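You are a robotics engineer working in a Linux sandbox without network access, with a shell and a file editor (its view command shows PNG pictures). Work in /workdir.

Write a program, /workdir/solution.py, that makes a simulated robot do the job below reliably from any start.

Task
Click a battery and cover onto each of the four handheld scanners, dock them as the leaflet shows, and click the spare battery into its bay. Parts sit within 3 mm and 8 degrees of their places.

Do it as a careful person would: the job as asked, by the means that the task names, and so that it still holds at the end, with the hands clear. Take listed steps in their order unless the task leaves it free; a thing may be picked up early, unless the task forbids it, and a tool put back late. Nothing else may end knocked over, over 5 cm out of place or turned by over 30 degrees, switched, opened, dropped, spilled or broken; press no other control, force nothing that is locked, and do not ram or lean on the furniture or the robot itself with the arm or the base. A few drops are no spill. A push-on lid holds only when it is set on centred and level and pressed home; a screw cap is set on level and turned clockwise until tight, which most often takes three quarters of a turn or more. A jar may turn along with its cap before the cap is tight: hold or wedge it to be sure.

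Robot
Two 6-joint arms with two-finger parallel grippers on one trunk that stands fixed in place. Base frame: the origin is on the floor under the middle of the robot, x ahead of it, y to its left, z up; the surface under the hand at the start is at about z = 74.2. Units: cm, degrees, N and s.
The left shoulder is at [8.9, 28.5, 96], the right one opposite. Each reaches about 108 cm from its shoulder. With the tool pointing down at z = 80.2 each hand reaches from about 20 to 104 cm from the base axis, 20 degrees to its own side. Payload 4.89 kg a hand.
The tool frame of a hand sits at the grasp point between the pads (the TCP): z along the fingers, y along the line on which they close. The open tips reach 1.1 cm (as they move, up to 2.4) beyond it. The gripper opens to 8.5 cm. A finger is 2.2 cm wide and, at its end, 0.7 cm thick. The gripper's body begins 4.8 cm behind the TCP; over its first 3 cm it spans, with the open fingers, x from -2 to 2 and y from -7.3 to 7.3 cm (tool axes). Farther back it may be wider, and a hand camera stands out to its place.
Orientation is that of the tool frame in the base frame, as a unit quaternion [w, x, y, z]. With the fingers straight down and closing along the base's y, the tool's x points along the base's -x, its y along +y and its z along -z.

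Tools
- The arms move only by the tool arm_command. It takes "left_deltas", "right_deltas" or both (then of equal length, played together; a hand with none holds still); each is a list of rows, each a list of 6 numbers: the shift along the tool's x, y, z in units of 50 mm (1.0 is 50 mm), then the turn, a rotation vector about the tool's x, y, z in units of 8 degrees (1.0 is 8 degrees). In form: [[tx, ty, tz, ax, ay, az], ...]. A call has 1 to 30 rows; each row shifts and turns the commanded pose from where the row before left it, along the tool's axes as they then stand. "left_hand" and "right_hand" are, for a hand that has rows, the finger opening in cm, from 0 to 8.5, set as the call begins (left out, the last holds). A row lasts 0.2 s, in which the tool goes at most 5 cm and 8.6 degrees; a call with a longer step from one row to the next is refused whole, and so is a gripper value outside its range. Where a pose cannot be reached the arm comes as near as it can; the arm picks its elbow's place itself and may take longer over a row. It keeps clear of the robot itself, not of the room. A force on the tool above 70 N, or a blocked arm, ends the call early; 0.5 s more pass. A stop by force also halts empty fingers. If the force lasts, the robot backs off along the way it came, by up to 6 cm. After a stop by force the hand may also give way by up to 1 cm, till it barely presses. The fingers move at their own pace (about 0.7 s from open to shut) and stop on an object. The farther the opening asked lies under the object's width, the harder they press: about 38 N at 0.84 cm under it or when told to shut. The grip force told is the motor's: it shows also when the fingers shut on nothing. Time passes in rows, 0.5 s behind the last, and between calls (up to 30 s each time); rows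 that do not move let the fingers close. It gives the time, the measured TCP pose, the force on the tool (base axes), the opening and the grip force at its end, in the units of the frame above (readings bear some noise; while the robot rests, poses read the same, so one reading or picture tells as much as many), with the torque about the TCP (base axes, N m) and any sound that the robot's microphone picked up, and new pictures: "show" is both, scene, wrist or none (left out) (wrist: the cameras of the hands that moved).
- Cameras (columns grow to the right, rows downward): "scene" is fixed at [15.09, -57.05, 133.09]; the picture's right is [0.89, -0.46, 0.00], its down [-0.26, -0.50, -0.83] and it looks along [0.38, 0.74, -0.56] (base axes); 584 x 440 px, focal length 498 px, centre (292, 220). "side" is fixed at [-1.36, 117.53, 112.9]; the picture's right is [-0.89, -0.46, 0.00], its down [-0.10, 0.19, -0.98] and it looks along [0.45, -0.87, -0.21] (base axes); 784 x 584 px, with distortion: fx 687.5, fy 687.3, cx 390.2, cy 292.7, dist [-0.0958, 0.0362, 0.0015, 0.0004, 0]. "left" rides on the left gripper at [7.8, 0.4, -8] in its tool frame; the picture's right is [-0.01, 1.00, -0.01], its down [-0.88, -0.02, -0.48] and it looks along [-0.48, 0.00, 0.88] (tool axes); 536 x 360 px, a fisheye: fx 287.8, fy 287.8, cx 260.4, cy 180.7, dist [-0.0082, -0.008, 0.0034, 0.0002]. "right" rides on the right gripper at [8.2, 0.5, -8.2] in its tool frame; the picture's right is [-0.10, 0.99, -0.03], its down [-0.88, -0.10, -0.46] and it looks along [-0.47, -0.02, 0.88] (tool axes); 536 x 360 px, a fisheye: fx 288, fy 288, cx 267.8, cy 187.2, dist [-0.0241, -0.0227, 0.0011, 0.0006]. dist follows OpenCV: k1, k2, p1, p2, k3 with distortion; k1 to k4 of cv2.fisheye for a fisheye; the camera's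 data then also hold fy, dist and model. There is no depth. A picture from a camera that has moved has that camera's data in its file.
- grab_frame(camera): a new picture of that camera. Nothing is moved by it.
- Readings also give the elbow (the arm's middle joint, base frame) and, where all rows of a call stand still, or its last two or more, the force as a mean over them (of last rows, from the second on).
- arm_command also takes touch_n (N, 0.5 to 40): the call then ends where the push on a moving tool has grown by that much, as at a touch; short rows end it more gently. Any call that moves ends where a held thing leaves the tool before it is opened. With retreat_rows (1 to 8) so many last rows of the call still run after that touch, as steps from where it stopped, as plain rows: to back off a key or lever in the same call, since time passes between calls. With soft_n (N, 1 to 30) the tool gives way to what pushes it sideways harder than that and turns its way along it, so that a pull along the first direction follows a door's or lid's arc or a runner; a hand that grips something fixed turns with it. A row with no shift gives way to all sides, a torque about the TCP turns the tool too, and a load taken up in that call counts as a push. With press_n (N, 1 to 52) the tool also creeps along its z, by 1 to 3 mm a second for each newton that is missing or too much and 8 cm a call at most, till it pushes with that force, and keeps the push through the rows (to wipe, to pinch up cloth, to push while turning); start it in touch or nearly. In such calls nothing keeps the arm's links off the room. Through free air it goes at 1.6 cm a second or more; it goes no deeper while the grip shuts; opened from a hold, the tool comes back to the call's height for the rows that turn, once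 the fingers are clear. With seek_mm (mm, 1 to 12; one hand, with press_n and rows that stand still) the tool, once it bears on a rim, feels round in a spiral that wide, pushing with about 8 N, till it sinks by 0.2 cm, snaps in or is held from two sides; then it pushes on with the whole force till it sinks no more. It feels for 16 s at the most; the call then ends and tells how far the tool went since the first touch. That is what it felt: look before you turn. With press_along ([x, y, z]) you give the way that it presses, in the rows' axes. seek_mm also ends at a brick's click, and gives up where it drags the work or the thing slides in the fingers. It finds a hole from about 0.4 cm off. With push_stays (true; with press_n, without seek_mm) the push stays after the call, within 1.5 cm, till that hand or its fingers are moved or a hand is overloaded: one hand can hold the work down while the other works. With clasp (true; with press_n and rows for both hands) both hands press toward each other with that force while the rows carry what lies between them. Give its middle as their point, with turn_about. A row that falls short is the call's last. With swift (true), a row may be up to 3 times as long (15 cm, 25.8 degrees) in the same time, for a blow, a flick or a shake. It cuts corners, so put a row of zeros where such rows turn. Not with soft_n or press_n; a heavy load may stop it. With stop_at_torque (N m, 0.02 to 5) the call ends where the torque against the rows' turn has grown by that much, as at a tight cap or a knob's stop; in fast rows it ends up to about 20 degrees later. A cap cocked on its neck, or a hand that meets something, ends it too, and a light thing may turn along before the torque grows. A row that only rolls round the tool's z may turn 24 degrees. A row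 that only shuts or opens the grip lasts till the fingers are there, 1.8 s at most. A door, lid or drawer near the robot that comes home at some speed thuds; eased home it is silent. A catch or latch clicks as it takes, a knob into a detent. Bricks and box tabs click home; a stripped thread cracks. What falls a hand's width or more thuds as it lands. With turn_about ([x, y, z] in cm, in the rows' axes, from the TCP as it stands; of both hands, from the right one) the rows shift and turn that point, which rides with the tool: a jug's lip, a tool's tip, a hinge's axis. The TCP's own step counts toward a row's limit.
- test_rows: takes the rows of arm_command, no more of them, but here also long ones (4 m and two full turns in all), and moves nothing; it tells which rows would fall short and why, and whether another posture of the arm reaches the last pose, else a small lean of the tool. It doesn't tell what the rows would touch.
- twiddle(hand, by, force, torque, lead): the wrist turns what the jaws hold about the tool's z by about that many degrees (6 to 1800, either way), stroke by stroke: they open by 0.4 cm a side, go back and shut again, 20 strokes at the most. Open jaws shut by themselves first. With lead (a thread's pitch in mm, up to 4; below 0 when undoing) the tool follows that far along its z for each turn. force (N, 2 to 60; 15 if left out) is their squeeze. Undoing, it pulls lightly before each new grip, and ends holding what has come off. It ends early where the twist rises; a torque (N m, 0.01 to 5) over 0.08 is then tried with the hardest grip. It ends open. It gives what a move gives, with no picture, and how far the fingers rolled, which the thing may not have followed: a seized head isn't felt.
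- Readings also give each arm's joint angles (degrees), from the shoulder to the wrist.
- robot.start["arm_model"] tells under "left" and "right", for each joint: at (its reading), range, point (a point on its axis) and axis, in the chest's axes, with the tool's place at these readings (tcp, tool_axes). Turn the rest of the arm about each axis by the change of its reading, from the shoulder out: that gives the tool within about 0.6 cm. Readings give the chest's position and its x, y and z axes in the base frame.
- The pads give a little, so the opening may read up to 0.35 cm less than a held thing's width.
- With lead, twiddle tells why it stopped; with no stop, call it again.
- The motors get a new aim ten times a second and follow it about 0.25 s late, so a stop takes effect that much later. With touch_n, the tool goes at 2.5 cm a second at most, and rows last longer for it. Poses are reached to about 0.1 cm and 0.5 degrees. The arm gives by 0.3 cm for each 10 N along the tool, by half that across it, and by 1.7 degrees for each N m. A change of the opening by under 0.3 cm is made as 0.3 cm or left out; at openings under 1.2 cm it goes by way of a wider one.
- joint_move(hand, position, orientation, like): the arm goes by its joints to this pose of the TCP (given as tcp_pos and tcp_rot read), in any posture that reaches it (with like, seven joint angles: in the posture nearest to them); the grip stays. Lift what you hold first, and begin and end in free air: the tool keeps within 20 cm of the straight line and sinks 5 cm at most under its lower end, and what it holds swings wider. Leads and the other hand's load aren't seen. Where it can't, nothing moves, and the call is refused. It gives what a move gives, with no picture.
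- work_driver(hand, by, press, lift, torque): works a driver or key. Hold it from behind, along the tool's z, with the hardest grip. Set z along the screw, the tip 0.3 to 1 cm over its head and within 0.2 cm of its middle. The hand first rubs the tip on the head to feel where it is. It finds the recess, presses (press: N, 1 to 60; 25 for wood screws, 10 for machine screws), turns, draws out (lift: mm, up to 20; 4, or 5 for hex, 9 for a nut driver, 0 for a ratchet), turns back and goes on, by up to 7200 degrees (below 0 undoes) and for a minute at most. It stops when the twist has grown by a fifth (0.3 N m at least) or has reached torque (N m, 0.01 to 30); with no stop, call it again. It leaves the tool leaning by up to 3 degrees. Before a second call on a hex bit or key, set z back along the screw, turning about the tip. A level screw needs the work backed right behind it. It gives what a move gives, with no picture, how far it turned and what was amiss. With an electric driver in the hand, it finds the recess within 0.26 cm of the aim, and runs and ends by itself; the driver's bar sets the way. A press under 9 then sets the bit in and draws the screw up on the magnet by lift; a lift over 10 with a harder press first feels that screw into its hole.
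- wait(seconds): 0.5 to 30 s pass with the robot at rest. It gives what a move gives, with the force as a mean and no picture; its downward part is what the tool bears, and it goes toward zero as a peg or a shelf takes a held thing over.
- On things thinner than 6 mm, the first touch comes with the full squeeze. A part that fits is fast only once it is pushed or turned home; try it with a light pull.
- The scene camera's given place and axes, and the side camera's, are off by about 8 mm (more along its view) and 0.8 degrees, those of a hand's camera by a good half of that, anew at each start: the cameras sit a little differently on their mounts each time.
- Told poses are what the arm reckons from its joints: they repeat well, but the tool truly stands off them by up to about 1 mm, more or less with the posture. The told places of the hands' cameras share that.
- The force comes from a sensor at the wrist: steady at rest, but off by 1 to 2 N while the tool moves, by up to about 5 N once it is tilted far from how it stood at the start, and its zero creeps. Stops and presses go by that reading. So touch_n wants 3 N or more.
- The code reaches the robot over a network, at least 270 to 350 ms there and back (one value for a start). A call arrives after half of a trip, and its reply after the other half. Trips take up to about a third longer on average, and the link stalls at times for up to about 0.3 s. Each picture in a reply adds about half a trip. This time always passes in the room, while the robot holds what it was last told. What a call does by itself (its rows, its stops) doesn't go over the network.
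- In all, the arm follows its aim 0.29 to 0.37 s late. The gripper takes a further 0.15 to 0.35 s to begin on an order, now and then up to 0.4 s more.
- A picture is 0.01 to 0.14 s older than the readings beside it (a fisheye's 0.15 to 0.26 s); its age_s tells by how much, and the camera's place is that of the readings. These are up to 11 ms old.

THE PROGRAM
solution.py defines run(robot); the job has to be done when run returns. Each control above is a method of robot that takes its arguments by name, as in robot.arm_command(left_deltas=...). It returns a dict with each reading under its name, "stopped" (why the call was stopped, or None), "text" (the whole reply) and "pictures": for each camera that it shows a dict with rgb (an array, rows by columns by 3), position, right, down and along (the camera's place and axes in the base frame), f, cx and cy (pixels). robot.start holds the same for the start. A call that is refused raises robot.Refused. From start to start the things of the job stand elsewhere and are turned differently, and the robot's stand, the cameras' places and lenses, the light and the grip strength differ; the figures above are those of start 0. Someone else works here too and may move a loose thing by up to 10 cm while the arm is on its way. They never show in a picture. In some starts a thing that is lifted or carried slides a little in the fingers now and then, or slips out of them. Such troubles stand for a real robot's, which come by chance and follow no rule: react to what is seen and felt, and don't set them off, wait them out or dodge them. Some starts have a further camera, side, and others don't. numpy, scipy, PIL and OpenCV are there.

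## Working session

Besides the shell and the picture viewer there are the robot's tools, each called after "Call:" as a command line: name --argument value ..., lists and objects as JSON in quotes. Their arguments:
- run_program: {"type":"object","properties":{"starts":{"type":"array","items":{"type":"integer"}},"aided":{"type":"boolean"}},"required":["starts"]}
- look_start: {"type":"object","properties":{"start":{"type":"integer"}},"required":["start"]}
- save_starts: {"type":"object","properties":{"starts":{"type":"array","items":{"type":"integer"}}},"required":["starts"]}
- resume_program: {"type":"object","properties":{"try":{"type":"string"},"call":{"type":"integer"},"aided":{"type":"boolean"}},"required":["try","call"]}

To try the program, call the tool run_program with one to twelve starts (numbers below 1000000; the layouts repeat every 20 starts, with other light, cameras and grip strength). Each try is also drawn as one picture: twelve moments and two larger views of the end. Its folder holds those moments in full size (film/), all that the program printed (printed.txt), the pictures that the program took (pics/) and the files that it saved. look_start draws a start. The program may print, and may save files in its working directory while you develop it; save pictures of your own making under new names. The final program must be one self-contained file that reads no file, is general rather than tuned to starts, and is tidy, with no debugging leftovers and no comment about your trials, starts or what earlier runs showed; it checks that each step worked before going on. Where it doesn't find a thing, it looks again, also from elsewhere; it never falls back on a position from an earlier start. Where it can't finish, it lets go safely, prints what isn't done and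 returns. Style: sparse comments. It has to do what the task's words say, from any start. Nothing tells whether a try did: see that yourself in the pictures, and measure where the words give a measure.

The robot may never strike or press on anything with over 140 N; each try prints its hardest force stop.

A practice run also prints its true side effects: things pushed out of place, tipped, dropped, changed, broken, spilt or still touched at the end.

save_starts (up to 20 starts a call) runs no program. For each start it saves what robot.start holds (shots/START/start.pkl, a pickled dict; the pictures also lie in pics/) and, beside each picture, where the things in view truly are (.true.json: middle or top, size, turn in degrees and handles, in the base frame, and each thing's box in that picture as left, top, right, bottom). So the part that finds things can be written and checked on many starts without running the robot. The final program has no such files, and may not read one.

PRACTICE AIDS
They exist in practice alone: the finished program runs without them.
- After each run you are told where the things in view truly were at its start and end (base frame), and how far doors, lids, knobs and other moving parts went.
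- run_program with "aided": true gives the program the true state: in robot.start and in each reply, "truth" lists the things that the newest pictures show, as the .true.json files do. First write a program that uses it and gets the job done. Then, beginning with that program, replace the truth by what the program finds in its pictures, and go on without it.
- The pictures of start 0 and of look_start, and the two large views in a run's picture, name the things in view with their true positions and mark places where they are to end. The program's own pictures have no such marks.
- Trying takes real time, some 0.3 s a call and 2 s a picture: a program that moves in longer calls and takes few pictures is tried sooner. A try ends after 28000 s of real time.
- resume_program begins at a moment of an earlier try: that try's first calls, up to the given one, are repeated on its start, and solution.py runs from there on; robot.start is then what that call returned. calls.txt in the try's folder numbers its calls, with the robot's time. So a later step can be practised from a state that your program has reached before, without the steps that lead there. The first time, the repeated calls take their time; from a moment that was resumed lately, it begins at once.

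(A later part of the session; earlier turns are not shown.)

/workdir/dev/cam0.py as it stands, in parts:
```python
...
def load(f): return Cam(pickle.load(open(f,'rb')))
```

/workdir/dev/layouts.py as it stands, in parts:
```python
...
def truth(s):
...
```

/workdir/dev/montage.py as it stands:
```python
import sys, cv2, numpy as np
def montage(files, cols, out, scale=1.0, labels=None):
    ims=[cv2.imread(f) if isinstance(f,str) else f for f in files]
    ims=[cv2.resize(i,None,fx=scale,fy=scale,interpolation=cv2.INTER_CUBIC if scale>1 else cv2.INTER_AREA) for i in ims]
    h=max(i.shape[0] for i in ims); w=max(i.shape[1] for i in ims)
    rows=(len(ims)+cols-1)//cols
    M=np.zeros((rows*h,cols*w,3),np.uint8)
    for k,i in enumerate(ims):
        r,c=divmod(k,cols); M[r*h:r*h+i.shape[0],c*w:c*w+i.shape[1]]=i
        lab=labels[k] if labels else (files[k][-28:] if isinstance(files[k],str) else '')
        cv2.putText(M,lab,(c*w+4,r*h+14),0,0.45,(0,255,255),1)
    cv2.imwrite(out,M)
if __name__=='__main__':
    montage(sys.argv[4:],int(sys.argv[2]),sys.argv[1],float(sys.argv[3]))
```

View /workdir/tmp/layouts.png

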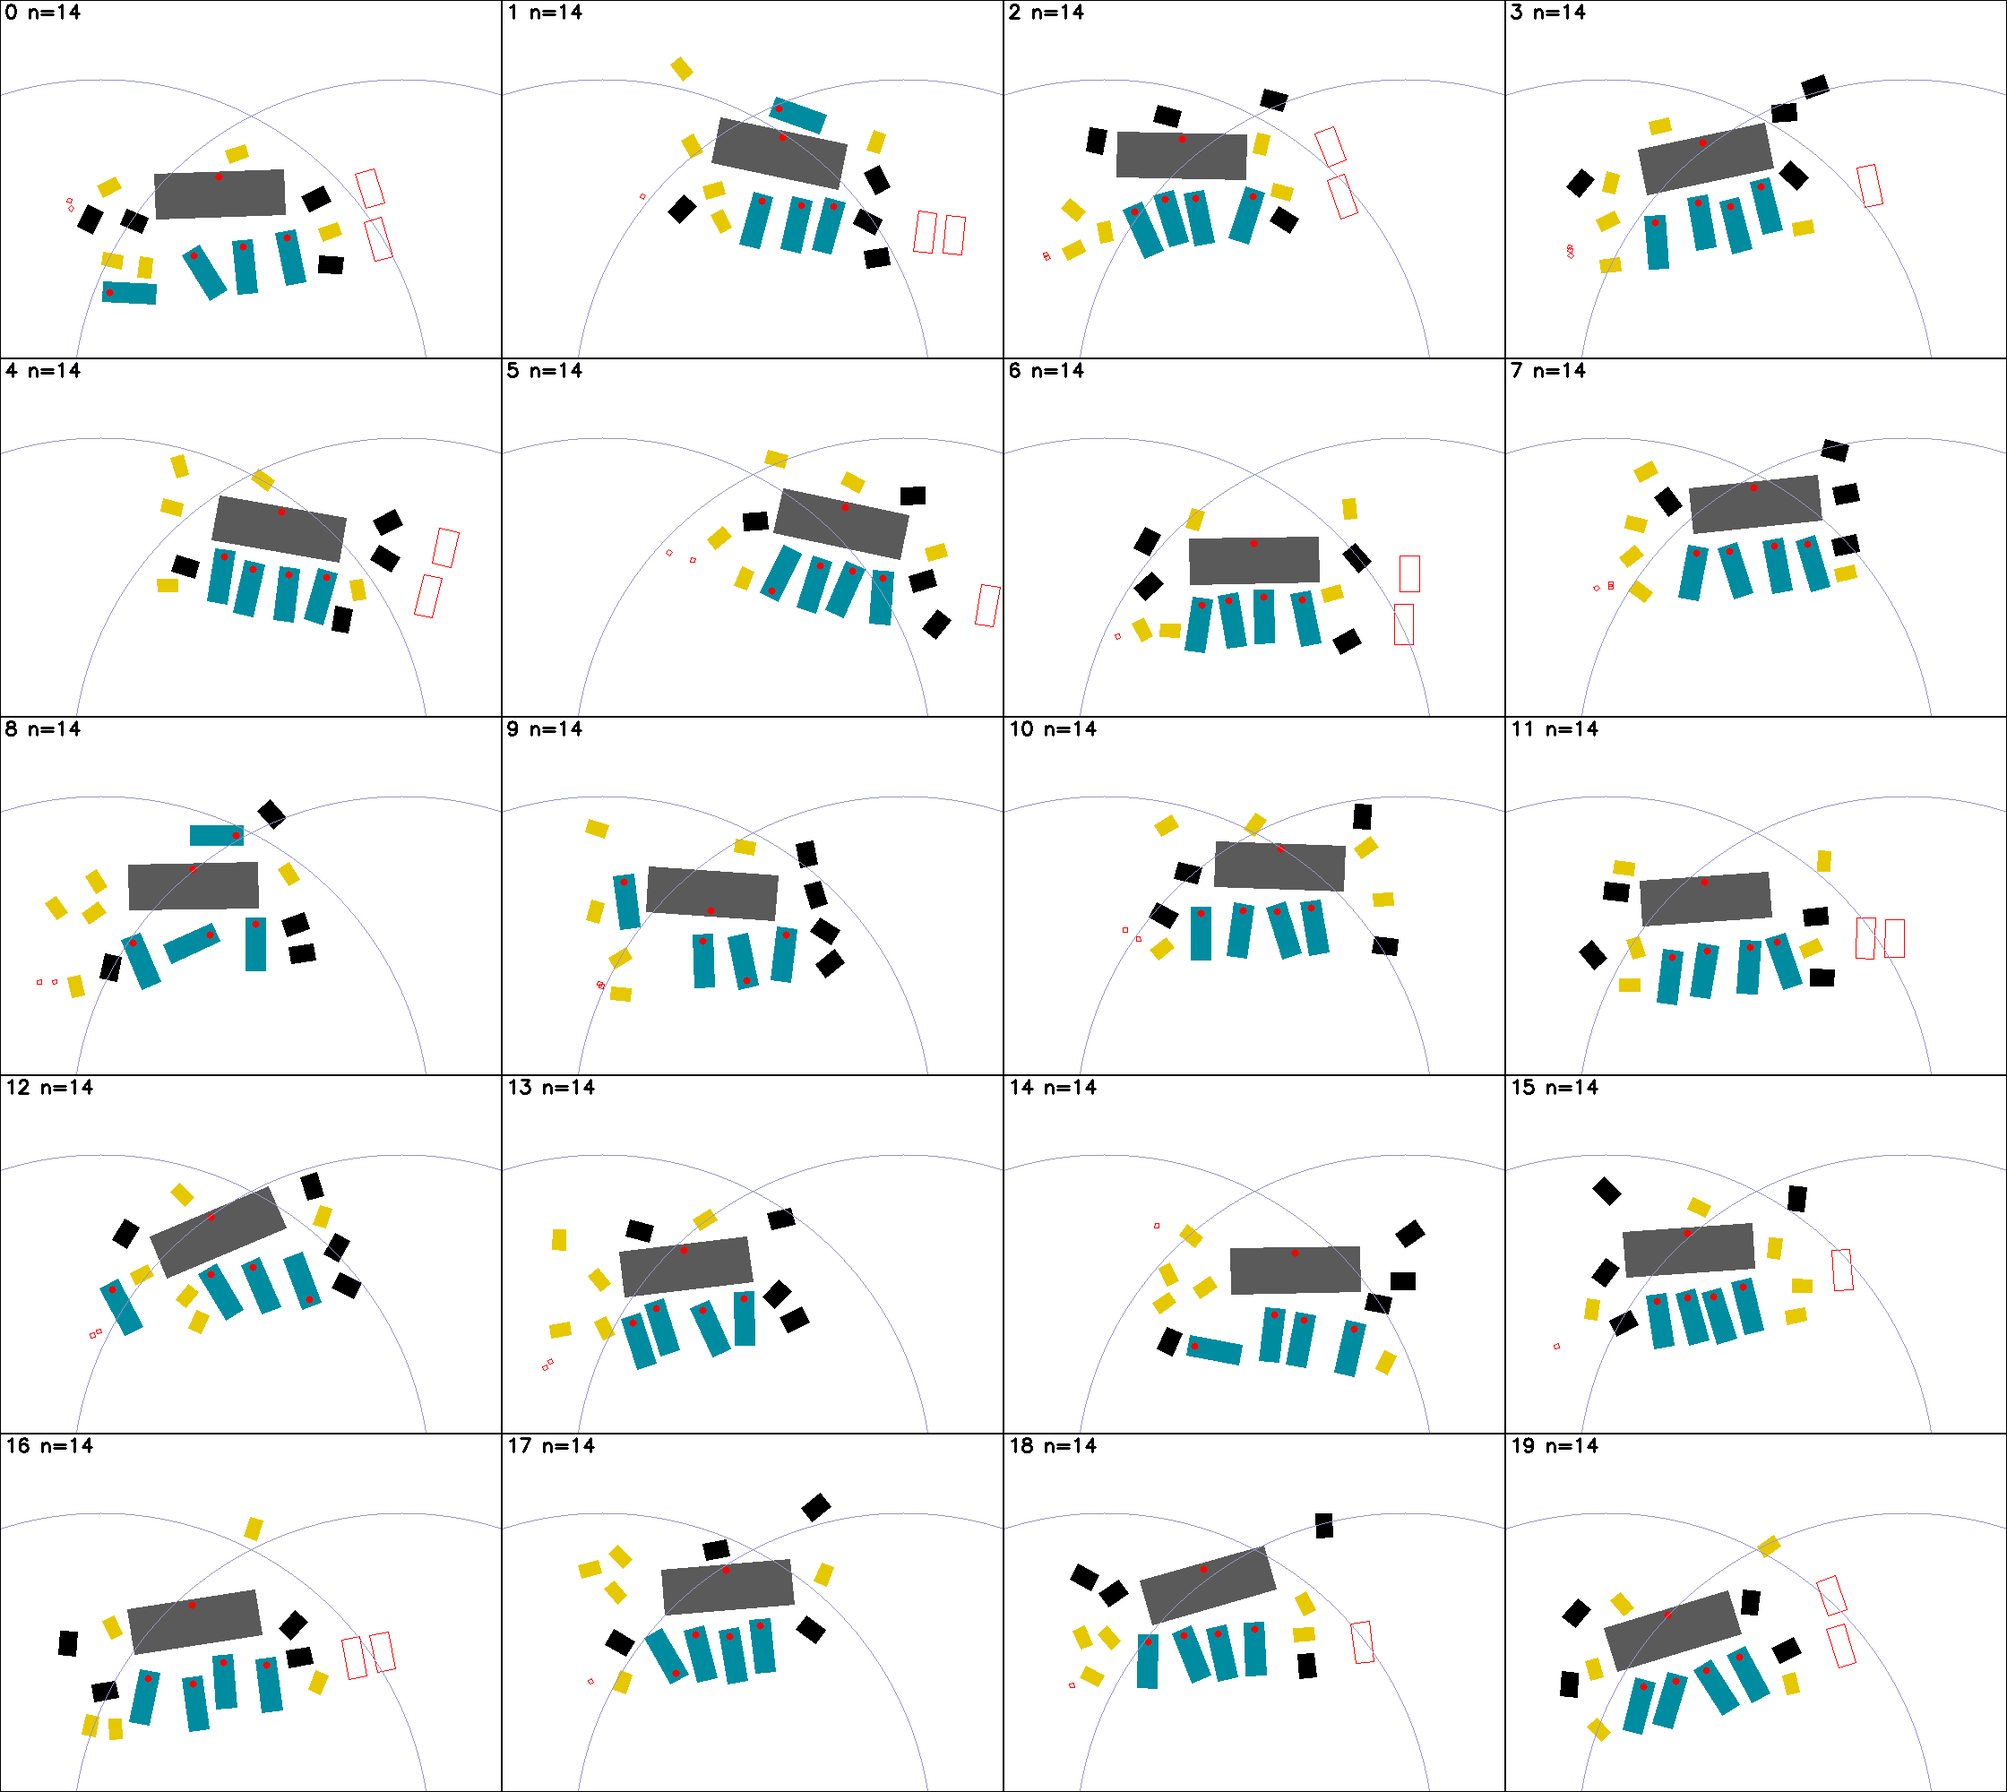

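```bash
cd /workdir && python3 - <<'E'
import sys; sys.path.insert(0,'dev')
from layouts import *
for s in list(range(30))+[40,41,42,43,49]:
    st=pickle.load(open(f'shots/{s}/start.pkl','rb'))
    T=[t for t in truth(s) if t['name'] in('handheld scanner','scanner battery','battery cover','charging dock')]
    P=np.array([t['centre'] for t in T]); l=np.array(st['left_tcp_pos']); r=np.array(st['right_tcp_pos']); m=(l+r)/2
    d=[t for t in T if 'dock' in t['name']][0]
    print(s,l.round(0),r.round(0),'x',P[:,0].min(),P[:,0].max(),'y-m',(P[:,1].min()-m[1]).round(0),(P[:,1].max()-m[1]).round(0),'dock-m',(np.array(d['centre'])-m)[:2].round(0),d['yaw'],d['foot_top_z'][0],list(st['pictures']), st['left_tcp_rot'])
E
python3 dev/montage.py tmp/m1.png 5 0.7 $(for s in $(seq 0 19); do echo shots/$s/pics/000_scene.png; done)
```

```text
0 [ 59.  40. 106.] [ 63. -11. 105.] x 38.2 77.1 y-m -37.0 30.0 dock-m [ 5. -6.] -88.0 74.2 ['scene', 'right', 'left', 'side'] [0.0, 0.0, 1.0, 0.0]
1 [ 64.   6. 100.] [ 47. -36. 102.] x 48.0 100.8 y-m -20.0 34.0 dock-m [21.  7.] -102.0 74.1 ['scene', 'right', 'left', 'side'] [0.0, 0.001, 1.0, 0.0]
2 [ 56.  45. 106.] [ 55. -10. 107.] x 50.3 92.0 y-m -26.0 33.0 dock-m [21.  3.] -91.0 74.5 ['scene', 'right', 'left', 'side'] [0.0, 0.001, 1.0, 0.0]
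3 [ 56.  35. 101.] [64. -9. 98.] x 45.9 95.8 y-m -30.0 36.0 dock-m [15.  1.] -78.0 73.5 ['scene', 'right', 'left', 'side'] [0.0, 0.0, 1.0, -0.001]
4 [ 55.  13. 106.] [ 65. -38. 105.] x 47.1 89.9 y-m -25.0 36.0 dock-m [13.  5.] -100.0 74.6 ['scene', 'right', 'left', 'side'] [0.0, 0.001, 1.0, 0.0]
5 [ 60.  11. 107.] [ 48. -45. 106.] x 45.8 91.9 y-m -34.0 26.0 dock-m [20. -8.] -102.0 73.6 ['scene', 'right', 'left', 'side'] [0.0, 0.0, 1.0, 0.0]
6 [ 59.  25. 108.] [ 62. -28. 100.] x 41.0 78.0 y-m -27.0 33.0 dock-m [3. 1.] -89.0 73.1 ['scene', 'right', 'left', 'side'] [0.0, 0.0, 1.0, 0.0]
7 [ 56.  33. 104.] [ 55. -13. 106.] x 54.9 94.2 y-m -35.0 24.0 dock-m [ 24. -10.] -84.0 74.0 ['scene', 'right', 'left', 'side'] [0.001, 0.0, 1.0, 0.0]
8 [ 42.  49. 104.] [ 56.   3. 103.] x 44.8 92.7 y-m -40.0 28.0 dock-m [ 24. -10.] -89.0 74.8 ['scene', 'right', 'left', 'side'] [0.0, 0.001, 1.0, 0.0]
9 [ 49.  37. 109.] [ 56.  -7. 107.] x 42.6 88.8 y-m -37.0 29.0 dock-m [19. -4.] 86.0 73.3 ['scene', 'right', 'left', 'side'] [0.0, 0.0, 1.0, 0.0]
10 [ 64.  27. 106.] [ 62. -30. 106.] x 55.2 92.2 y-m -35.0 27.0 dock-m [15. -6.] -92.0 74.4 ['scene', 'right', 'left', 'side'] [0.0, 0.0, 1.0, 0.0]
11 [ 52.  43. 108.] [ 54. -16. 100.] x 45.2 79.7 y-m -33.0 32.0 dock-m [16.  1.] -86.0 74.8 ['scene', 'right', 'left', 'side'] [0.001, 0.001, 1.0, 0.0]
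12 [ 55.  37. 102.] [ 57. -19. 100.] x 51.1 88.9 y-m -36.0 27.0 dock-m [20.  0.] -67.0 73.8 ['scene', 'right', 'left', 'side'] [0.0, 0.0, 1.0, 0.0]
13 [ 45.  49. 102.] [ 56.  -5. 105.] x 45.7 79.9 y-m -34.0 32.0 dock-m [16. -3.] -83.0 73.3 ['scene', 'right', 'left', 'side'] [0.0, 0.0, 1.0, 0.001]
14 [ 69.  21. 100.] [ 53. -28. 106.] x 39.8 75.7 y-m -40.0 28.0 dock-m [ 5. -8.] -89.0 73.5 ['scene', 'right', 'left', 'side'] [0.0, 0.0, 1.0, 0.0]
15 [ 53.  42. 104.] [ 56.  -6. 100.] x 50.8 87.6 y-m -31.0 28.0 dock-m [17.  1.] -86.0 74.1 ['scene', 'right', 'left', 'side'] [0.0, 0.0, 1.0, 0.0]
16 [ 59.  36. 100.] [ 56. -19.  99.] x 37.6 93.4 y-m -27.0 43.0 dock-m [10.  7.] -81.0 73.7 ['scene', 'right', 'left', 'side'] [0.0, 0.0, 1.0, 0.0]
17 [ 59.  37. 105.] [ 53. -19. 107.] x 50.6 99.4 y-m -29.0 36.0 dock-m [21. -2.] -85.0 73.8 ['scene', 'right', 'left', 'side'] [-0.001, 0.0, 1.0, 0.0]
18 [ 59.  37. 105.] [ 54. -15. 106.] x 52.2 94.3 y-m -30.0 37.0 dock-m [21.  2.] -74.0 74.9 ['scene', 'right', 'left', 'side'] [0.001, 0.0, 1.0, 0.0]
19 [ 50.  46. 107.] [62. -5. 99.] x 37.3 88.5 y-m -30.0 32.0 dock-m [9. 3.] -73.0 74.0 ['scene', 'right', 'left', 'side'] [0.0, 0.001, 1.0, 0.0]
20 [ 53.  29. 109.] [ 55.  -9. 106.] x 38.2 77.1 y-m -33.0 34.0 dock-m [12. -2.] -88.0 74.2 ['scene', 'right', 'left', 'side'] [0.0, 0.0, 1.0, 0.0]
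21 [ 55.  13. 100.] [ 56. -38. 108.] x 48.0 100.8 y-m -22.0 32.0 dock-m [22.  5.] -102.0 74.1 ['scene', 'right', 'left', 'side'] [0.0, 0.0, 1.0, 0.0]
22 [ 47.  43. 102.] [ 64.  -8. 102.] x 50.3 92.0 y-m -26.0 33.0 dock-m [21.  3.] -91.0 74.5 ['scene', 'right', 'left', 'side'] [0.0, 0.0, 1.0, 0.0]
23 [ 51.  35. 104.] [ 60. -17. 106.] x 45.9 95.8 y-m -26.0 40.0 dock-m [20.  5.] -78.0 73.5 ['scene', 'right', 'left', 'side'] [0.0, 0.0, 1.0, 0.0]
24 [ 55.  11. 109.] [ 67. -39. 103.] x 47.1 89.9 y-m -24.0 37.0 dock-m [11.  6.] -100.0 74.6 ['scene', 'right', 'left', 'side'] [0.0, 0.001, 1.0, 0.0]
25 [ 55.   9. 101.] [ 54. -47.  98.] x 45.8 91.9 y-m -32.0 28.0 dock-m [19. -6.] -102.0 73.6 ['scene', 'right', 'left', 'side'] [0.0, 0.0, 1.0, 0.0]
26 [54. 16. 98.] [ 56. -22. 105.] x 41.0 78.0 y-m -26.0 34.0 dock-m [9. 3.] -89.0 73.1 ['scene', 'right', 'left', 'side'] [0.0, -0.001, 1.0, 0.0]
27 [ 62.  37. 106.] [ 61. -20. 104.] x 54.9 94.2 y-m -34.0 26.0 dock-m [18. -8.] -84.0 74.0 ['scene', 'right', 'left', 'side'] [0.001, 0.0, 1.0, 0.0]
28 [ 44.  50. 104.] [ 56.   2. 100.] x 44.8 92.7 y-m -40.0 28.0 dock-m [ 23. -10.] -89.0 74.8 ['scene', 'right', 'left', 'side'] [0.001, 0.0, 1.0, 0.0]
29 [53. 37. 98.] [ 55. -11. 109.] x 42.6 88.8 y-m -35.0 31.0 dock-m [17. -2.] 86.0 73.3 ['scene', 'right', 'left', 'side'] [0.0, 0.0, 1.0, 0.0]
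40 [ 54.  37. 101.] [ 54. -13. 105.] x 38.2 77.1 y-m -34.0 33.0 dock-m [12. -3.] -88.0 74.2 ['scene', 'right', 'left', 'side'] [0.001, 0.0, 1.0, 0.0]
41 [ 62.  16. 105.] [ 51. -36. 106.] x 48.0 100.8 y-m -24.0 30.0 dock-m [21.  3.] -102.0 74.1 ['scene', 'right', 'left', 'side'] [0.001, 0.0, 1.0, 0.0]
42 [ 50.  49. 108.] [ 62.  -5. 101.] x 50.3 92.0 y-m -30.0 29.0 dock-m [20. -2.] -91.0 74.5 ['scene', 'right', 'left', 'side'] [0.0, 0.001, 1.0, 0.0]
43 [ 62.  36. 108.] [ 56.  -8. 104.] x 45.9 95.8 y-m -31.0 35.0 dock-m [17. -0.] -78.0 73.5 ['scene', 'right', 'left', 'side'] [0.0, 0.0, 1.0, 0.0]
49 [ 48.  39. 104.] [ 56.  -5. 104.] x 42.6 88.8 y-m -38.0 27.0 dock-m [19. -6.] 86.0 73.3 ['scene', 'right', 'left', 'side'] [0.0, 0.0, 1.0, 0.0]
```

View /workdir/tmp/m1.png

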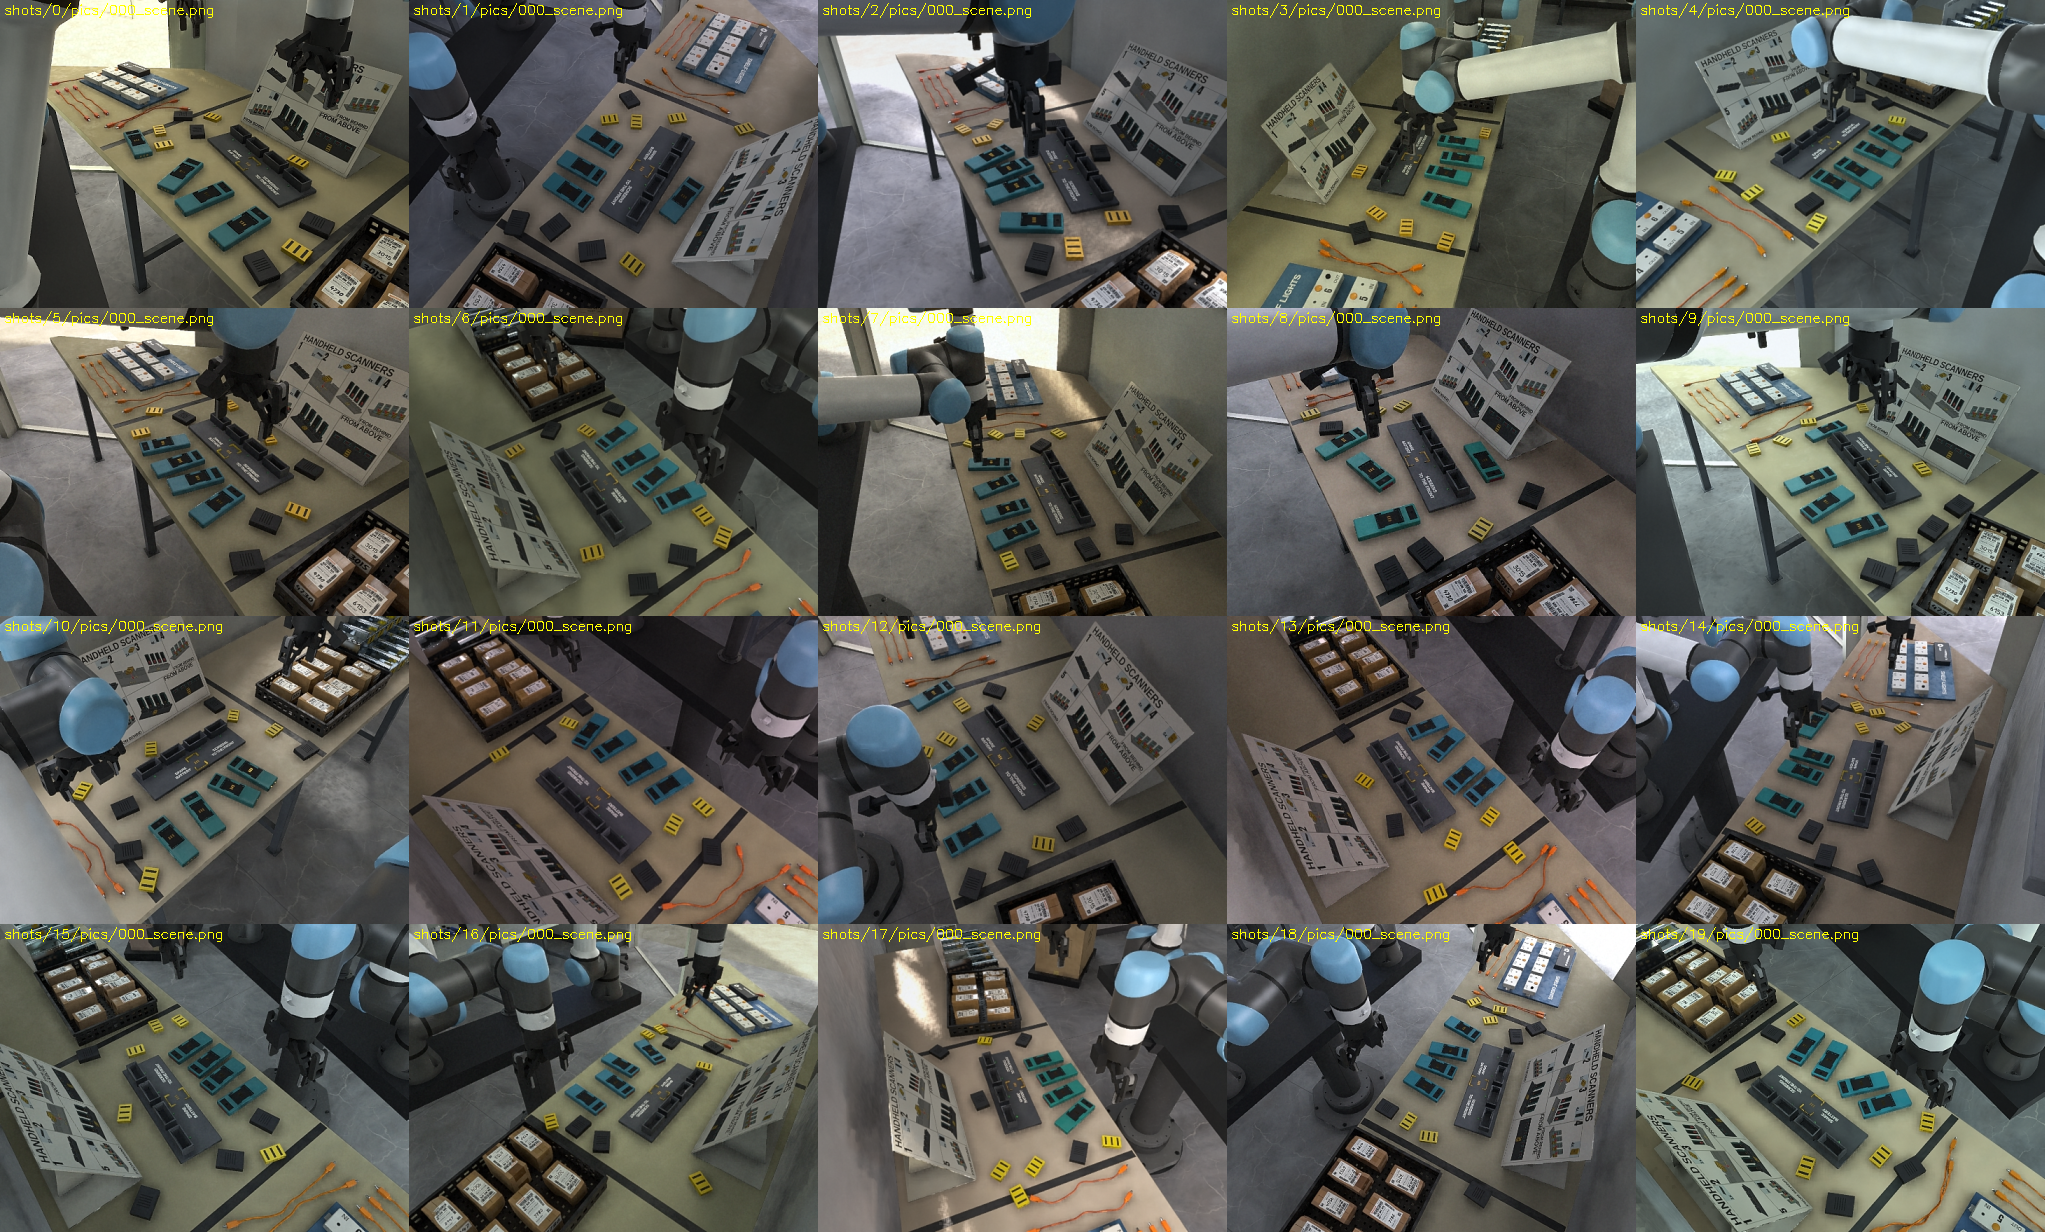

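```bash
cd /workdir && python3 dev/montage.py tmp/m1.png 3 1.0 runs/004_start11/f{0,2,4,6,8}.png shots/{2,7,8,10,17,14,3}/pics/000_left.png
```

```text
(no output)
```

View /workdir/tmp/m1.png

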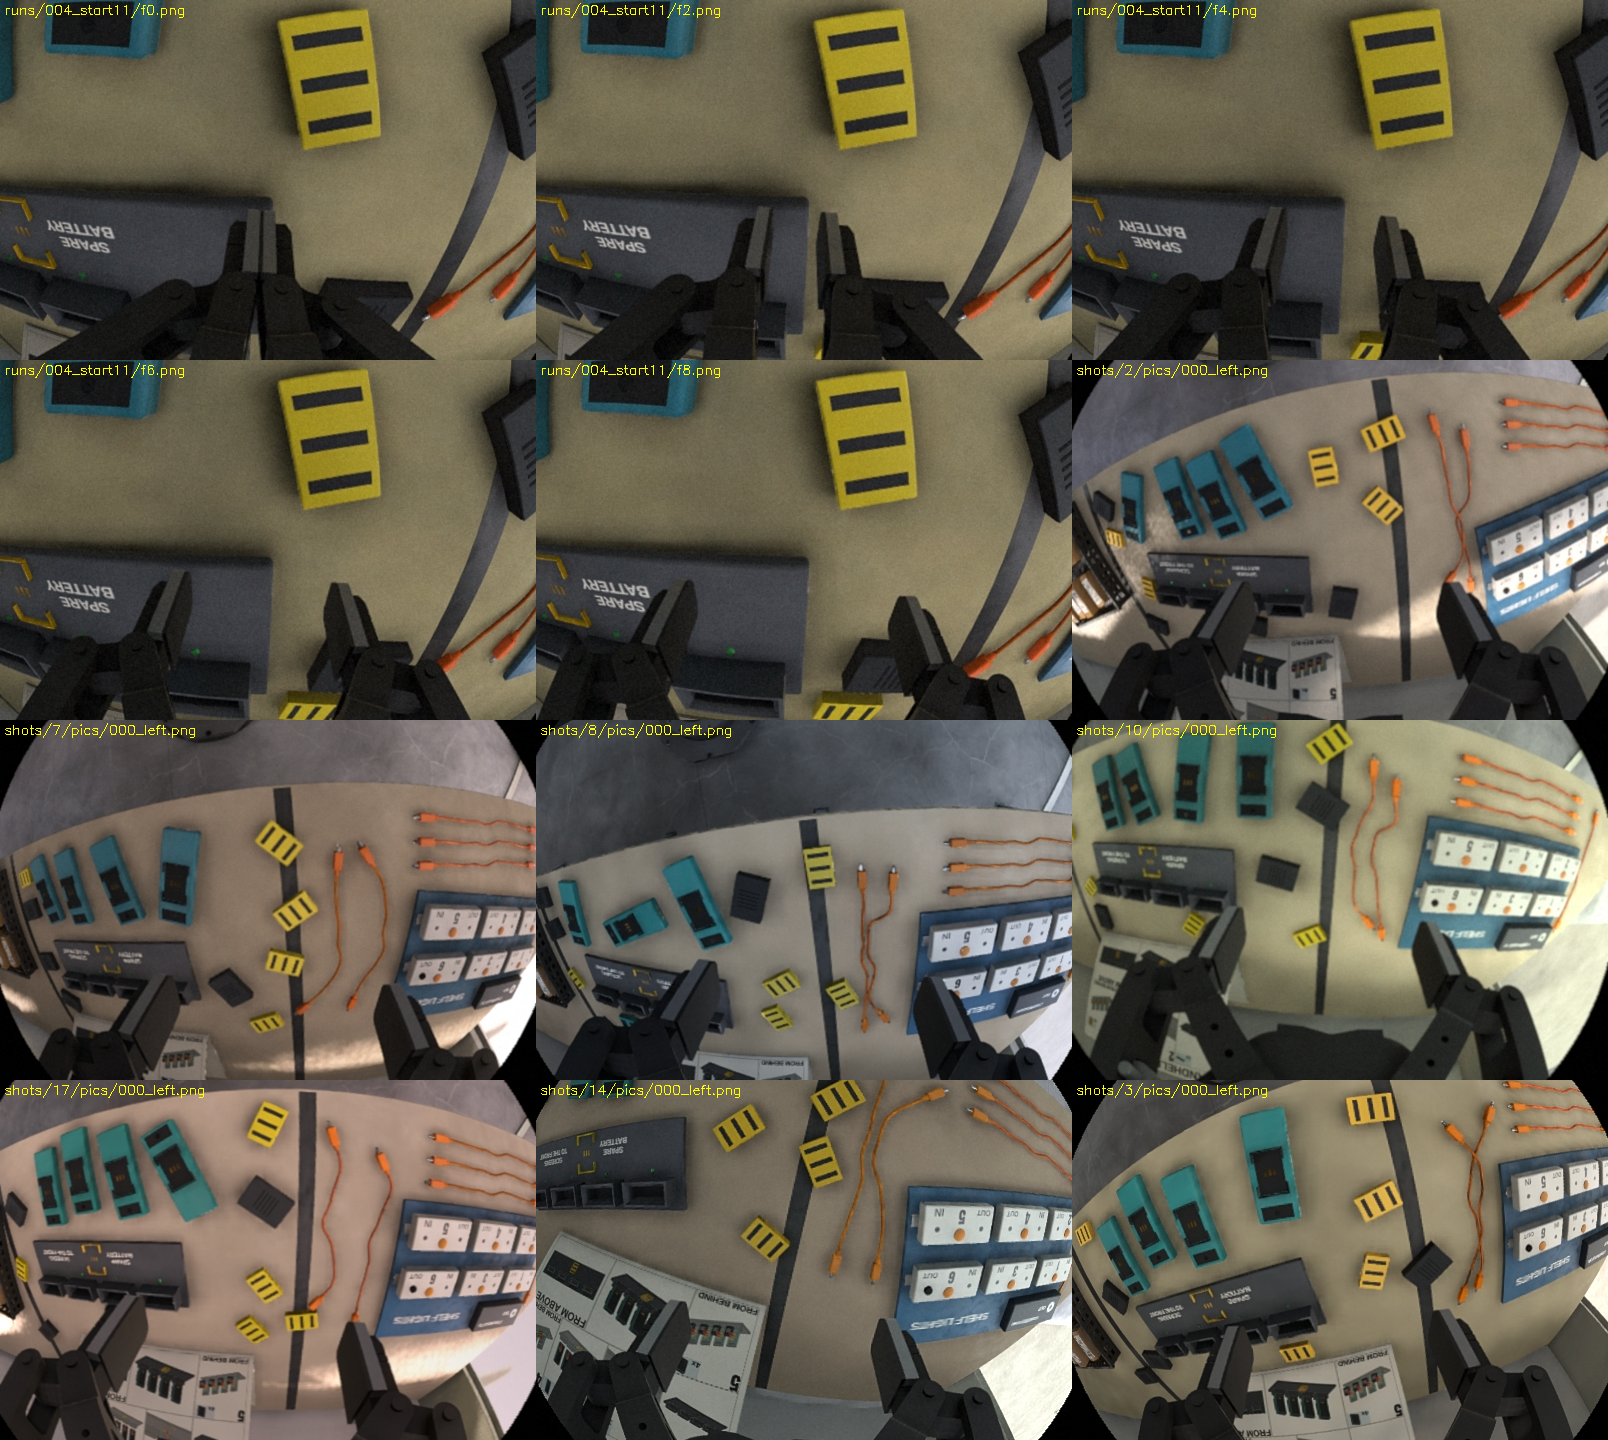

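```bash
mkdir -p /workdir/dev/src && cd /workdir && cat > dev/src/0_head.py <<'E'
"""Fit a battery and a cover to four scanners, dock them, and stow the spare battery.

Units are cm and degrees; poses are 4 x 4 matrices in the robot's base frame.
"""
import itertools

import cv2
import numpy as np
from scipy.spatial.transform import Rotation

inv, norm = np.linalg.inv, np.linalg.norm
UP = np.array([0.0, 0.0, 1.0])


class Trouble(Exception):
    """A step did not work out; the job looks again and takes it up anew."""


def frame(x=0.0, y=0.0, z=0.0, yaw=0.0, pitch=0.0, roll=0.0):
    pose = np.eye(4)
    pose[:3, :3] = Rotation.from_euler("ZYX", [yaw, pitch, roll], degrees=True).as_matrix()
    pose[:3, 3] = x, y, z
    return pose


def twist(step):
    """Pose of a shift (cm) and a rotation vector (rad)."""
    pose = np.eye(4)
    pose[:3, :3] = cv2.Rodrigues(np.array(step[3:6], float))[0]
    pose[:3, 3] = step[:3]
    return pose


def apply(pose, points):
    return np.asarray(points, float) @ pose[:3, :3].T + pose[:3, 3]


def unit(v):
    return v / (norm(v, axis=-1, keepdims=True) + 1e-12)


def heading(pose):
    return np.degrees(np.arctan2(pose[1, 0], pose[0, 0]))


def turn_between(a, b):
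    return np.degrees(cv2.Rodrigues(a[:3, :3].T @ b[:3, :3])[0].ravel())


def apart(a, b):
    return norm(a[:3, 3] - b[:3, 3])


DOWN = frame(pitch=180)
E
cat > dev/collect1.py <<'E'
import pickle
def quatR(q): return Rotation.from_quat([q[1],q[2],q[3],q[0]]).as_matrix()
def wrist(side,base,p,a):
    w3=p-24.2*a; d=w3-base
    az=np.arctan2(d[1],d[0])+side*np.arcsin(13.4/np.hypot(d[0],d[1]))
    n=side*np.array([np.sin(az),-np.cos(az),0]); b=unit(side*np.cross(n,a))
    w2=w3-10*b; w1=w2-12.7*n
    return b,norm(w1-base)
class H:
    def __init__(s,bot,name): s.bot=bot; s.name=name; s.side=1 if name=='left' else -1; s.base=np.array([6,42*s.side,96.])
    @property
    def pose(s):
        M=np.eye(4); M[:3,:3]=quatR(s.bot.last[s.name+'_tcp_rot']); M[:3,3]=s.bot.last[s.name+'_tcp_pos']; return M
    def roll(s,M):
        b,_=wrist(s.side,s.base,M[:3,3],M[:3,2]); return np.degrees(np.arctan2(b@M[:3,1],-b@M[:3,0]))
    def make(s,p,a,roll):
        b,_=wrist(s.side,s.base,p,a); M=np.eye(4); M[:3,:3]=np.c_[-b,np.cross(a,-b),a]; M[:3,3]=p
        return M@frame(yaw=roll)
    def go(s,G,**k):
        A=s.pose; r0,r1=s.roll(A),s.roll(G)
        n=max(1,int(np.ceil(max(apart(A,G)/4.5,norm(turn_between(A,G))/7.5))))
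        while True:
            P=[s.make(A[:3,3]*(1-t)+G[:3,3]*t,unit(A[:3,2]*(1-t)+G[:3,2]*t),r0*(1-t)+r1*t) for t in np.linspace(0,1,n+1)]
            rows=[np.r_[(inv(a)@b)[:3,3]/5,turn_between(a,b)/8] for a,b in zip(P,P[1:])]
            if max(norm(r[3:]) for r in rows)<=1.03: break
            n+=1
        rows=[[float(v) for v in r] for r in rows]
        for i in range(0,len(rows),30):
            o=s.bot.r.arm_command(**{s.name+'_deltas':rows[i:i+30]},**k); s.bot.last=o
            if o['stopped']: print('stopped',o['stopped'])
        print(s.name,G[:3,3].round(1),'err',(s.pose[:3,3]-G[:3,3]).round(2),norm(turn_between(s.pose,G)).round(2),'roll',round(r1),o[s.name+'_joint angles'],'ext',round(wrist(s.side,s.base,G[:3,3],G[:3,2])[1],1))
    def shot(s,name):
        o=s.bot.r.grab_frame(camera=s.name); d=dict(o['pictures'][s.name]); d['tcp']=s.pose; d['truth']=o.get('truth'); d['hand']=s.name; d['opening']=s.bot.last[s.name+'_opening']
        pickle.dump(d,open(name+'.pkl','wb')); return o
class B: pass
def aim(x,y,zc,yaw,pitch):
    M=frame(yaw=yaw)@DOWN@frame(pitch=pitch); M[:3,3]=np.array([x,y,zc])-M[:3,:3]@[8,0,-8]; return M
def run(robot):
    b=B(); b.r=robot; b.last=robot.start
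    L,R=H(b,'left'),H(b,'right'); Z=74.2
    mid=(L.pose[1,3]+R.pose[1,3])/2
    T=robot.start['truth']; d=[t for t in T if t['name']=='charging dock'][0]
    yaw=(d['yaw']+180)%180-90
    D=frame(d['centre'][0],d['centre'][1],0,yaw)
    S=np.mean([t['centre'] for t in T if t['name']=='handheld scanner'],0)
    for h,o in((L,R),(R,L)):
        o.go(frame(42,55*o.side,108)@DOWN)
        n=h.name[0]
        h.go(aim(50,mid+18*h.side,Z+44,0,15)); h.shot(n+'0')
        p=apply(D,[0,20*h.side,0]); h.go(aim(p[0],p[1],Z+44,yaw,15)); h.shot(n+'1')
        c=np.array([S[0]+3,S[1]+8*h.side])
        az=np.degrees(np.arctan2(c[1]-h.base[1],c[0]-h.base[0]))+h.side*12
        for i,(dy,pt) in enumerate(((0,25),(-100,0),(100,0),(0,-15))):
            M=frame(c[0],c[1],Z,az+dy)@DOWN@frame(pitch=pt)@frame(z=-20); h.go(M); h.shot(n+str(2+i))
        h.go(frame(c[0],c[1],108)@DOWN)
E
cat dev/src/0_head.py dev/collect1.py > solution.py
```

```text
(no output)
```

Call:
run_program --starts '[100,101]' --aided true

```text
start 100: the program ran to its end; ended at 57 s after 28 calls; force stops 0; side effects: none; picture: runs/008_start100/film.png
truly, at the start (base frame, cm): charging dock middle [65.8, 8.7, 76.3], turned -88.0 degrees; handheld scanner middle [38.2, 33.9, 75.3], turned -3.0 degrees; handheld scanner middle [43.9, 12.9, 75.3], turned -58.0 degrees; handheld scanner middle [45.5, 1.6, 75.3], turned -84.0 degrees; handheld scanner middle [48.2, -11.1, 75.3], turned -79.0 degrees; scanner battery middle [67.8, 39.5, 74.8], turned 29.0 degrees; scanner battery middle [47.3, 38.6, 74.8], turned -11.0 degrees; scanner battery middle [55.3, -22.2, 74.8], turned 20.0 degrees; scanner battery middle [77.1, 3.8, 74.8], turned -161.0 degrees; scanner battery middle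 [45.3, 29.4, 74.8], turned 83.0 degrees; battery cover middle [46.1, -22.3, 75.0], turned -4.0 degrees; battery cover middle [58.3, 32.5, 75.0], turned 158.0 degrees; battery cover middle [64.5, -18.2, 75.0], turned 28.0 degrees; battery cover middle [58.7, 44.7, 75.0], turned 63.0 degrees; orange plug middle [64.0, 50.6, 74.8], turned -108.0 degrees; small parcel middle [53.2, -35.6, 78.1], turned -74.0 degrees
truly, at the end (base frame, cm): charging dock middle [65.8, 8.7, 76.3], turned -88.0 degrees; handheld scanner middle [38.2, 33.9, 75.3], turned -3.0 degrees; handheld scanner middle [43.9, 12.9, 75.3], turned -58.0 degrees; handheld scanner middle [45.5, 1.6, 75.3], turned -84.0 degrees; handheld scanner middle [48.2, -11.1, 75.3], turned -79.0 degrees; scanner battery middle [67.8, 39.5, 74.8], turned 29.0 degrees; scanner battery middle [47.3, 38.6, 74.8], turned -11.0 degrees; scanner battery middle [55.3, -22.2, 74.8], turned 20.0 degrees; scanner battery middle [77.1, 3.8, 74.8], turned -161.0 degrees; scanner battery middle [45.3, 29.4, 74.8], turned 83.0 degrees; battery cover middle [46.1, -22.3, 75.0], turned -4.0 degrees; battery cover middle [58.3, 32.5, 75.0], turned 158.0 degrees; battery cover middle [64.5, -18.2, 75.0], turned 28.0 degrees; battery cover middle [58.7, 44.7, 75.0], turned 63.0 degrees; orange lead middle [47.2, 54.5, 74.5]; orange plug middle [34.6, 59.6, 74.8], turned 12.0 degrees
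right [ 42. -55. 108.] err [-0.08 -0.02 -0.09] 0.36 roll -40 [-40.6, -18.2, 0.0, 114.5, 96.4, 89.7, -40.6] ext 44.5
left [ 55.7  28.1 108.4] err [-0.03  0.03 -0.  ] 0.32 roll 0 [0.5, 9.7, 0.0, 85.4, 80.5, 90.0, 0.5] ext 60.2
left [ 70.8  28.9 108.4] err [ 0.04 -0.05 -0.01] 0.44 roll -2 [-0.4, 31.8, 0.0, 55.0, 71.4, 89.5, 1.3] ext 72.3
left [54.9 14.6 92.3] err [ 0.08 -0.04 -0.06] 0.17 roll 3 [16.1, 27.7, 0.0, 85.2, 87.9, 91.3, -2.5] ext 60.1
left [47.  17.3 94.2] err [ 0.05  0.02 -0.04] 0.3 roll 104 [14.7, 3.0, 0.0, 117.7, 120.7, 89.9, -104.5] ext 42.3
left [47.  17.3 94.2] err [-0.03  0.03 -0.08] 0.35 roll -96 [14.8, 3.0, 0.0, 117.9, 121.0, 90.0, 96.2] ext 42.3
left [42.1 19.  93.5] err [-0.02 -0.02  0.02] 0.27 roll 6 [13.4, -9.2, 0.0, 136.3, 142.1, 88.5, -5.6] ext 30.6
left [ 47.   17.3 108. ] err [ 0.03 -0.02 -0.02] 0.28 roll -15 [14.8, -3.7, 0.0, 102.8, 99.0, 90.0, 15.0] ext 51.0
left [ 42.  55. 108.] err [ 0.02  0.05 -0.06] 0.26 roll 40 [-40.5, -17.9, 0.0, 114.2, 96.2, 89.7, -40.6] ext 44.5
right [ 55.7  -7.9 108.4] err [ 0.09 -0.06  0.1 ] 0.21 roll 19 [19.5, 21.2, 0.0, 70.7, 77.5, 84.9, 19.0] ext 66.5
right [ 72.2 -11.1 108.4] err [-0.05  0.21 -0.05] 0.21 roll 11 [13.6, 44.2, 0.0, 34.2, 63.7, 87.0, 11.0] ext 78.1
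right [53.9  6.1 92.3] err [ 0.11 -0.13  0.05] 0.17 roll -1 [33.7, 43.7, 0.0, 58.3, 77.0, 90.2, -0.8] ext 71.4
right [47.   1.3 94.2] err [-0.04  0.04 -0.04] 0.17 roll 99 [33.7, 18.2, 0.0, 99.3, 117.5, 90.1, 99.2] ext 53.1
right [47.   1.3 94.2] err [-0.02  0.05 -0.03] 0.38 roll -101 [33.6, 18.2, 0.0, 99.2, 117.4, 89.8, -101.3] ext 53.1
right [42.7 -1.6 93.5] err [-0.05  0.05  0.01] 0.53 roll -1 [33.6, 7.9, 0.0, 119.4, 142.1, 90.0, -0.6] ext 41.2
right [ 47.    1.3 108. ] err [-0.05 -0.04  0.  ] 0.4 roll 34 [33.7, 12.5, 0.0, 85.3, 97.9, 90.3, 33.5] ext 60.2

start 101: the program ran to its end; ended at 56 s after 28 calls; force stops 0; side effects: none; picture: runs/008_start101/film.png
truly, at the start (base frame, cm): charging dock middle [77.1, -7.5, 76.2], turned -102.0 degrees; handheld scanner middle [87.7, -12.6, 75.2], turned -20.0 degrees; handheld scanner middle [58.4, -1.1, 75.2], turned -105.0 degrees; handheld scanner middle [57.2, -12.3, 75.2], turned -103.0 degrees; handheld scanner middle [56.9, -21.2, 75.2], turned -105.0 degrees; scanner battery middle [66.9, 10.7, 74.7], turned -164.0 degrees; scanner battery middle [58.3, 8.7, 74.7], turned 119.0 degrees; scanner battery middle [79.2, 16.8, 74.7], turned -60.0 degrees; scanner battery middle [100.8, 19.7, 74.7], turned 129.0 degrees; scanner battery middle [80.3, -34.6, 74.7], turned -109.0 degrees; battery cover middle [48.0, -34.7, 74.9], turned 9.0 degrees; battery cover middle [58.1, -32.2, 74.9], turned -27.0 degrees; battery cover middle [69.7, -34.8, 74.9], turned 118.0 degrees; battery cover middle [61.6, 19.7, 74.9], turned -133.0 degrees; small parcel middle [55.2, -48.2, 78.1], turned -97.0 degrees; small parcel middle [69.1, -51.6, 77.5], turned -96.0 degrees
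truly, at the end (base frame, cm): charging dock middle [77.1, -7.5, 76.2], turned -102.0 degrees; handheld scanner middle [87.7, -12.6, 75.2], turned -20.0 degrees; handheld scanner middle [58.4, -1.1, 75.2], turned -105.0 degrees; handheld scanner middle [57.2, -12.3, 75.2], turned -103.0 degrees; handheld scanner middle [56.9, -21.2, 75.2], turned -105.0 degrees; scanner battery middle [66.9, 10.7, 74.7], turned -164.0 degrees; scanner battery middle [58.3, 8.7, 74.7], turned 119.0 degrees; scanner battery middle [79.2, 16.8, 74.7], turned -60.0 degrees; scanner battery middle [100.8, 19.7, 74.7], turned 129.0 degrees; scanner battery middle [80.3, -34.6, 74.7], turned -109.0 degrees; battery cover middle [48.0, -34.7, 74.9], turned 9.0 degrees; battery cover middle [58.1, -32.2, 74.9], turned -27.0 degrees; battery cover middle [69.7, -34.8, 74.9], turned 118.0 degrees; battery cover middle [61.6, 19.7, 74.9], turned -133.0 degrees; orange plug middle [63.4, 49.0, 74.7], turned -11.0 degrees; orange plug middle [67.0, 48.3, 74.7], turned -11.0 degrees
right [ 42. -55. 108.] err [ 0.05 -0.03  0.02] 0.23 roll -40 [-40.4, -17.9, 0.0, 114.0, 96.0, 89.9, -40.4] ext 44.5
left [ 55.7  -2.3 108.4] err [-0.08  0.07 -0.01] 0.48 roll -27 [27.7, 29.6, 0.0, 58.7, 75.2, 83.5, 27.1] ext 71.4
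left [ 86.8  10.9 108.4] err [-12.71  -5.39  -0.14] 5.63 roll 0 [17.3, 60.9, 0.0, 2.5, 49.0, 87.3, 10.6] ext 90.7
left [75.7 -7.3 92.3] err [-1.78 11.58 14.17] 19.17 roll -1 [18.3, 61.7, 0.0, 3.7, 50.2, 87.7, 10.2] ext 88.4
left [68.  -3.8 94.2] err [ 0.06 -0.    0.04] 0.51 roll 98 [26.3, 41.1, 0.0, 63.1, 104.2, 89.6, -98.5] ext 69.7
left [68.  -3.8 94.2] err [0.03 0.01 0.02] 0.34 roll -102 [26.4, 41.1, 0.0, 63.1, 104.2, 89.9, 102.3] ext 69.7
left [63.3 -1.7 93.5] err [ 0.03 -0.    0.05] 0.31 roll -2 [26.9, 29.0, 0.0, 89.6, 133.5, 90.9, 2.3] ext 57.9
left [ 68.   -3.8 108. ] err [-0.08 -0.01 -0.01] 0.26 roll -26 [26.4, 39.1, 0.0, 46.2, 85.3, 89.8, 26.4] ext 75.2
left [ 42.  55. 108.] err [0.05 0.06 0.04] 0.36 roll 40 [-40.6, -18.1, 0.0, 114.2, 96.4, 89.7, -40.5] ext 44.5
right [ 55.7 -38.3 108.4] err [-0.01  0.07  0.02] 0.07 roll -10 [-10.0, 7.6, 0.0, 87.9, 80.9, 92.5, -9.7] ext 58.9
right [ 78.5 -28.2 108.4] err [ 0.   -0.12  0.05] 0.47 roll 11 [-0.6, 45.8, 0.0, 31.3, 62.6, 87.5, 11.0] ext 78.7
right [ 76.4 -18.7  92.3] err [-0.06  0.11  0.13] 0.21 roll 0 [7.9, 55.1, 0.0, 37.3, 67.6, 89.7, 0.2] ext 77.5
right [ 68.  -19.8  94.2] err [ 0.05  0.04 -0.11] 0.26 roll 100 [7.9, 26.2, 0.0, 87.7, 113.8, 89.7, 100.2] ext 59.0
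right [ 68.  -19.8  94.2] err [ 0.03  0.05 -0.07] 0.33 roll -100 [8.0, 26.3, 0.0, 87.4, 113.4, 90.0, -99.7] ext 59.0
right [ 62.9 -20.5  93.5] err [-0.   -0.05 -0.02] 0.23 roll 0 [8.0, 15.6, 0.0, 109.8, 140.6, 90.2, 0.4] ext 47.1
right [ 68.  -19.8 108. ] err [-0.02  0.06  0.03] 0.28 roll 8 [8.0, 21.2, 0.0, 73.8, 95.2, 90.0, 7.9] ext 65.5
```

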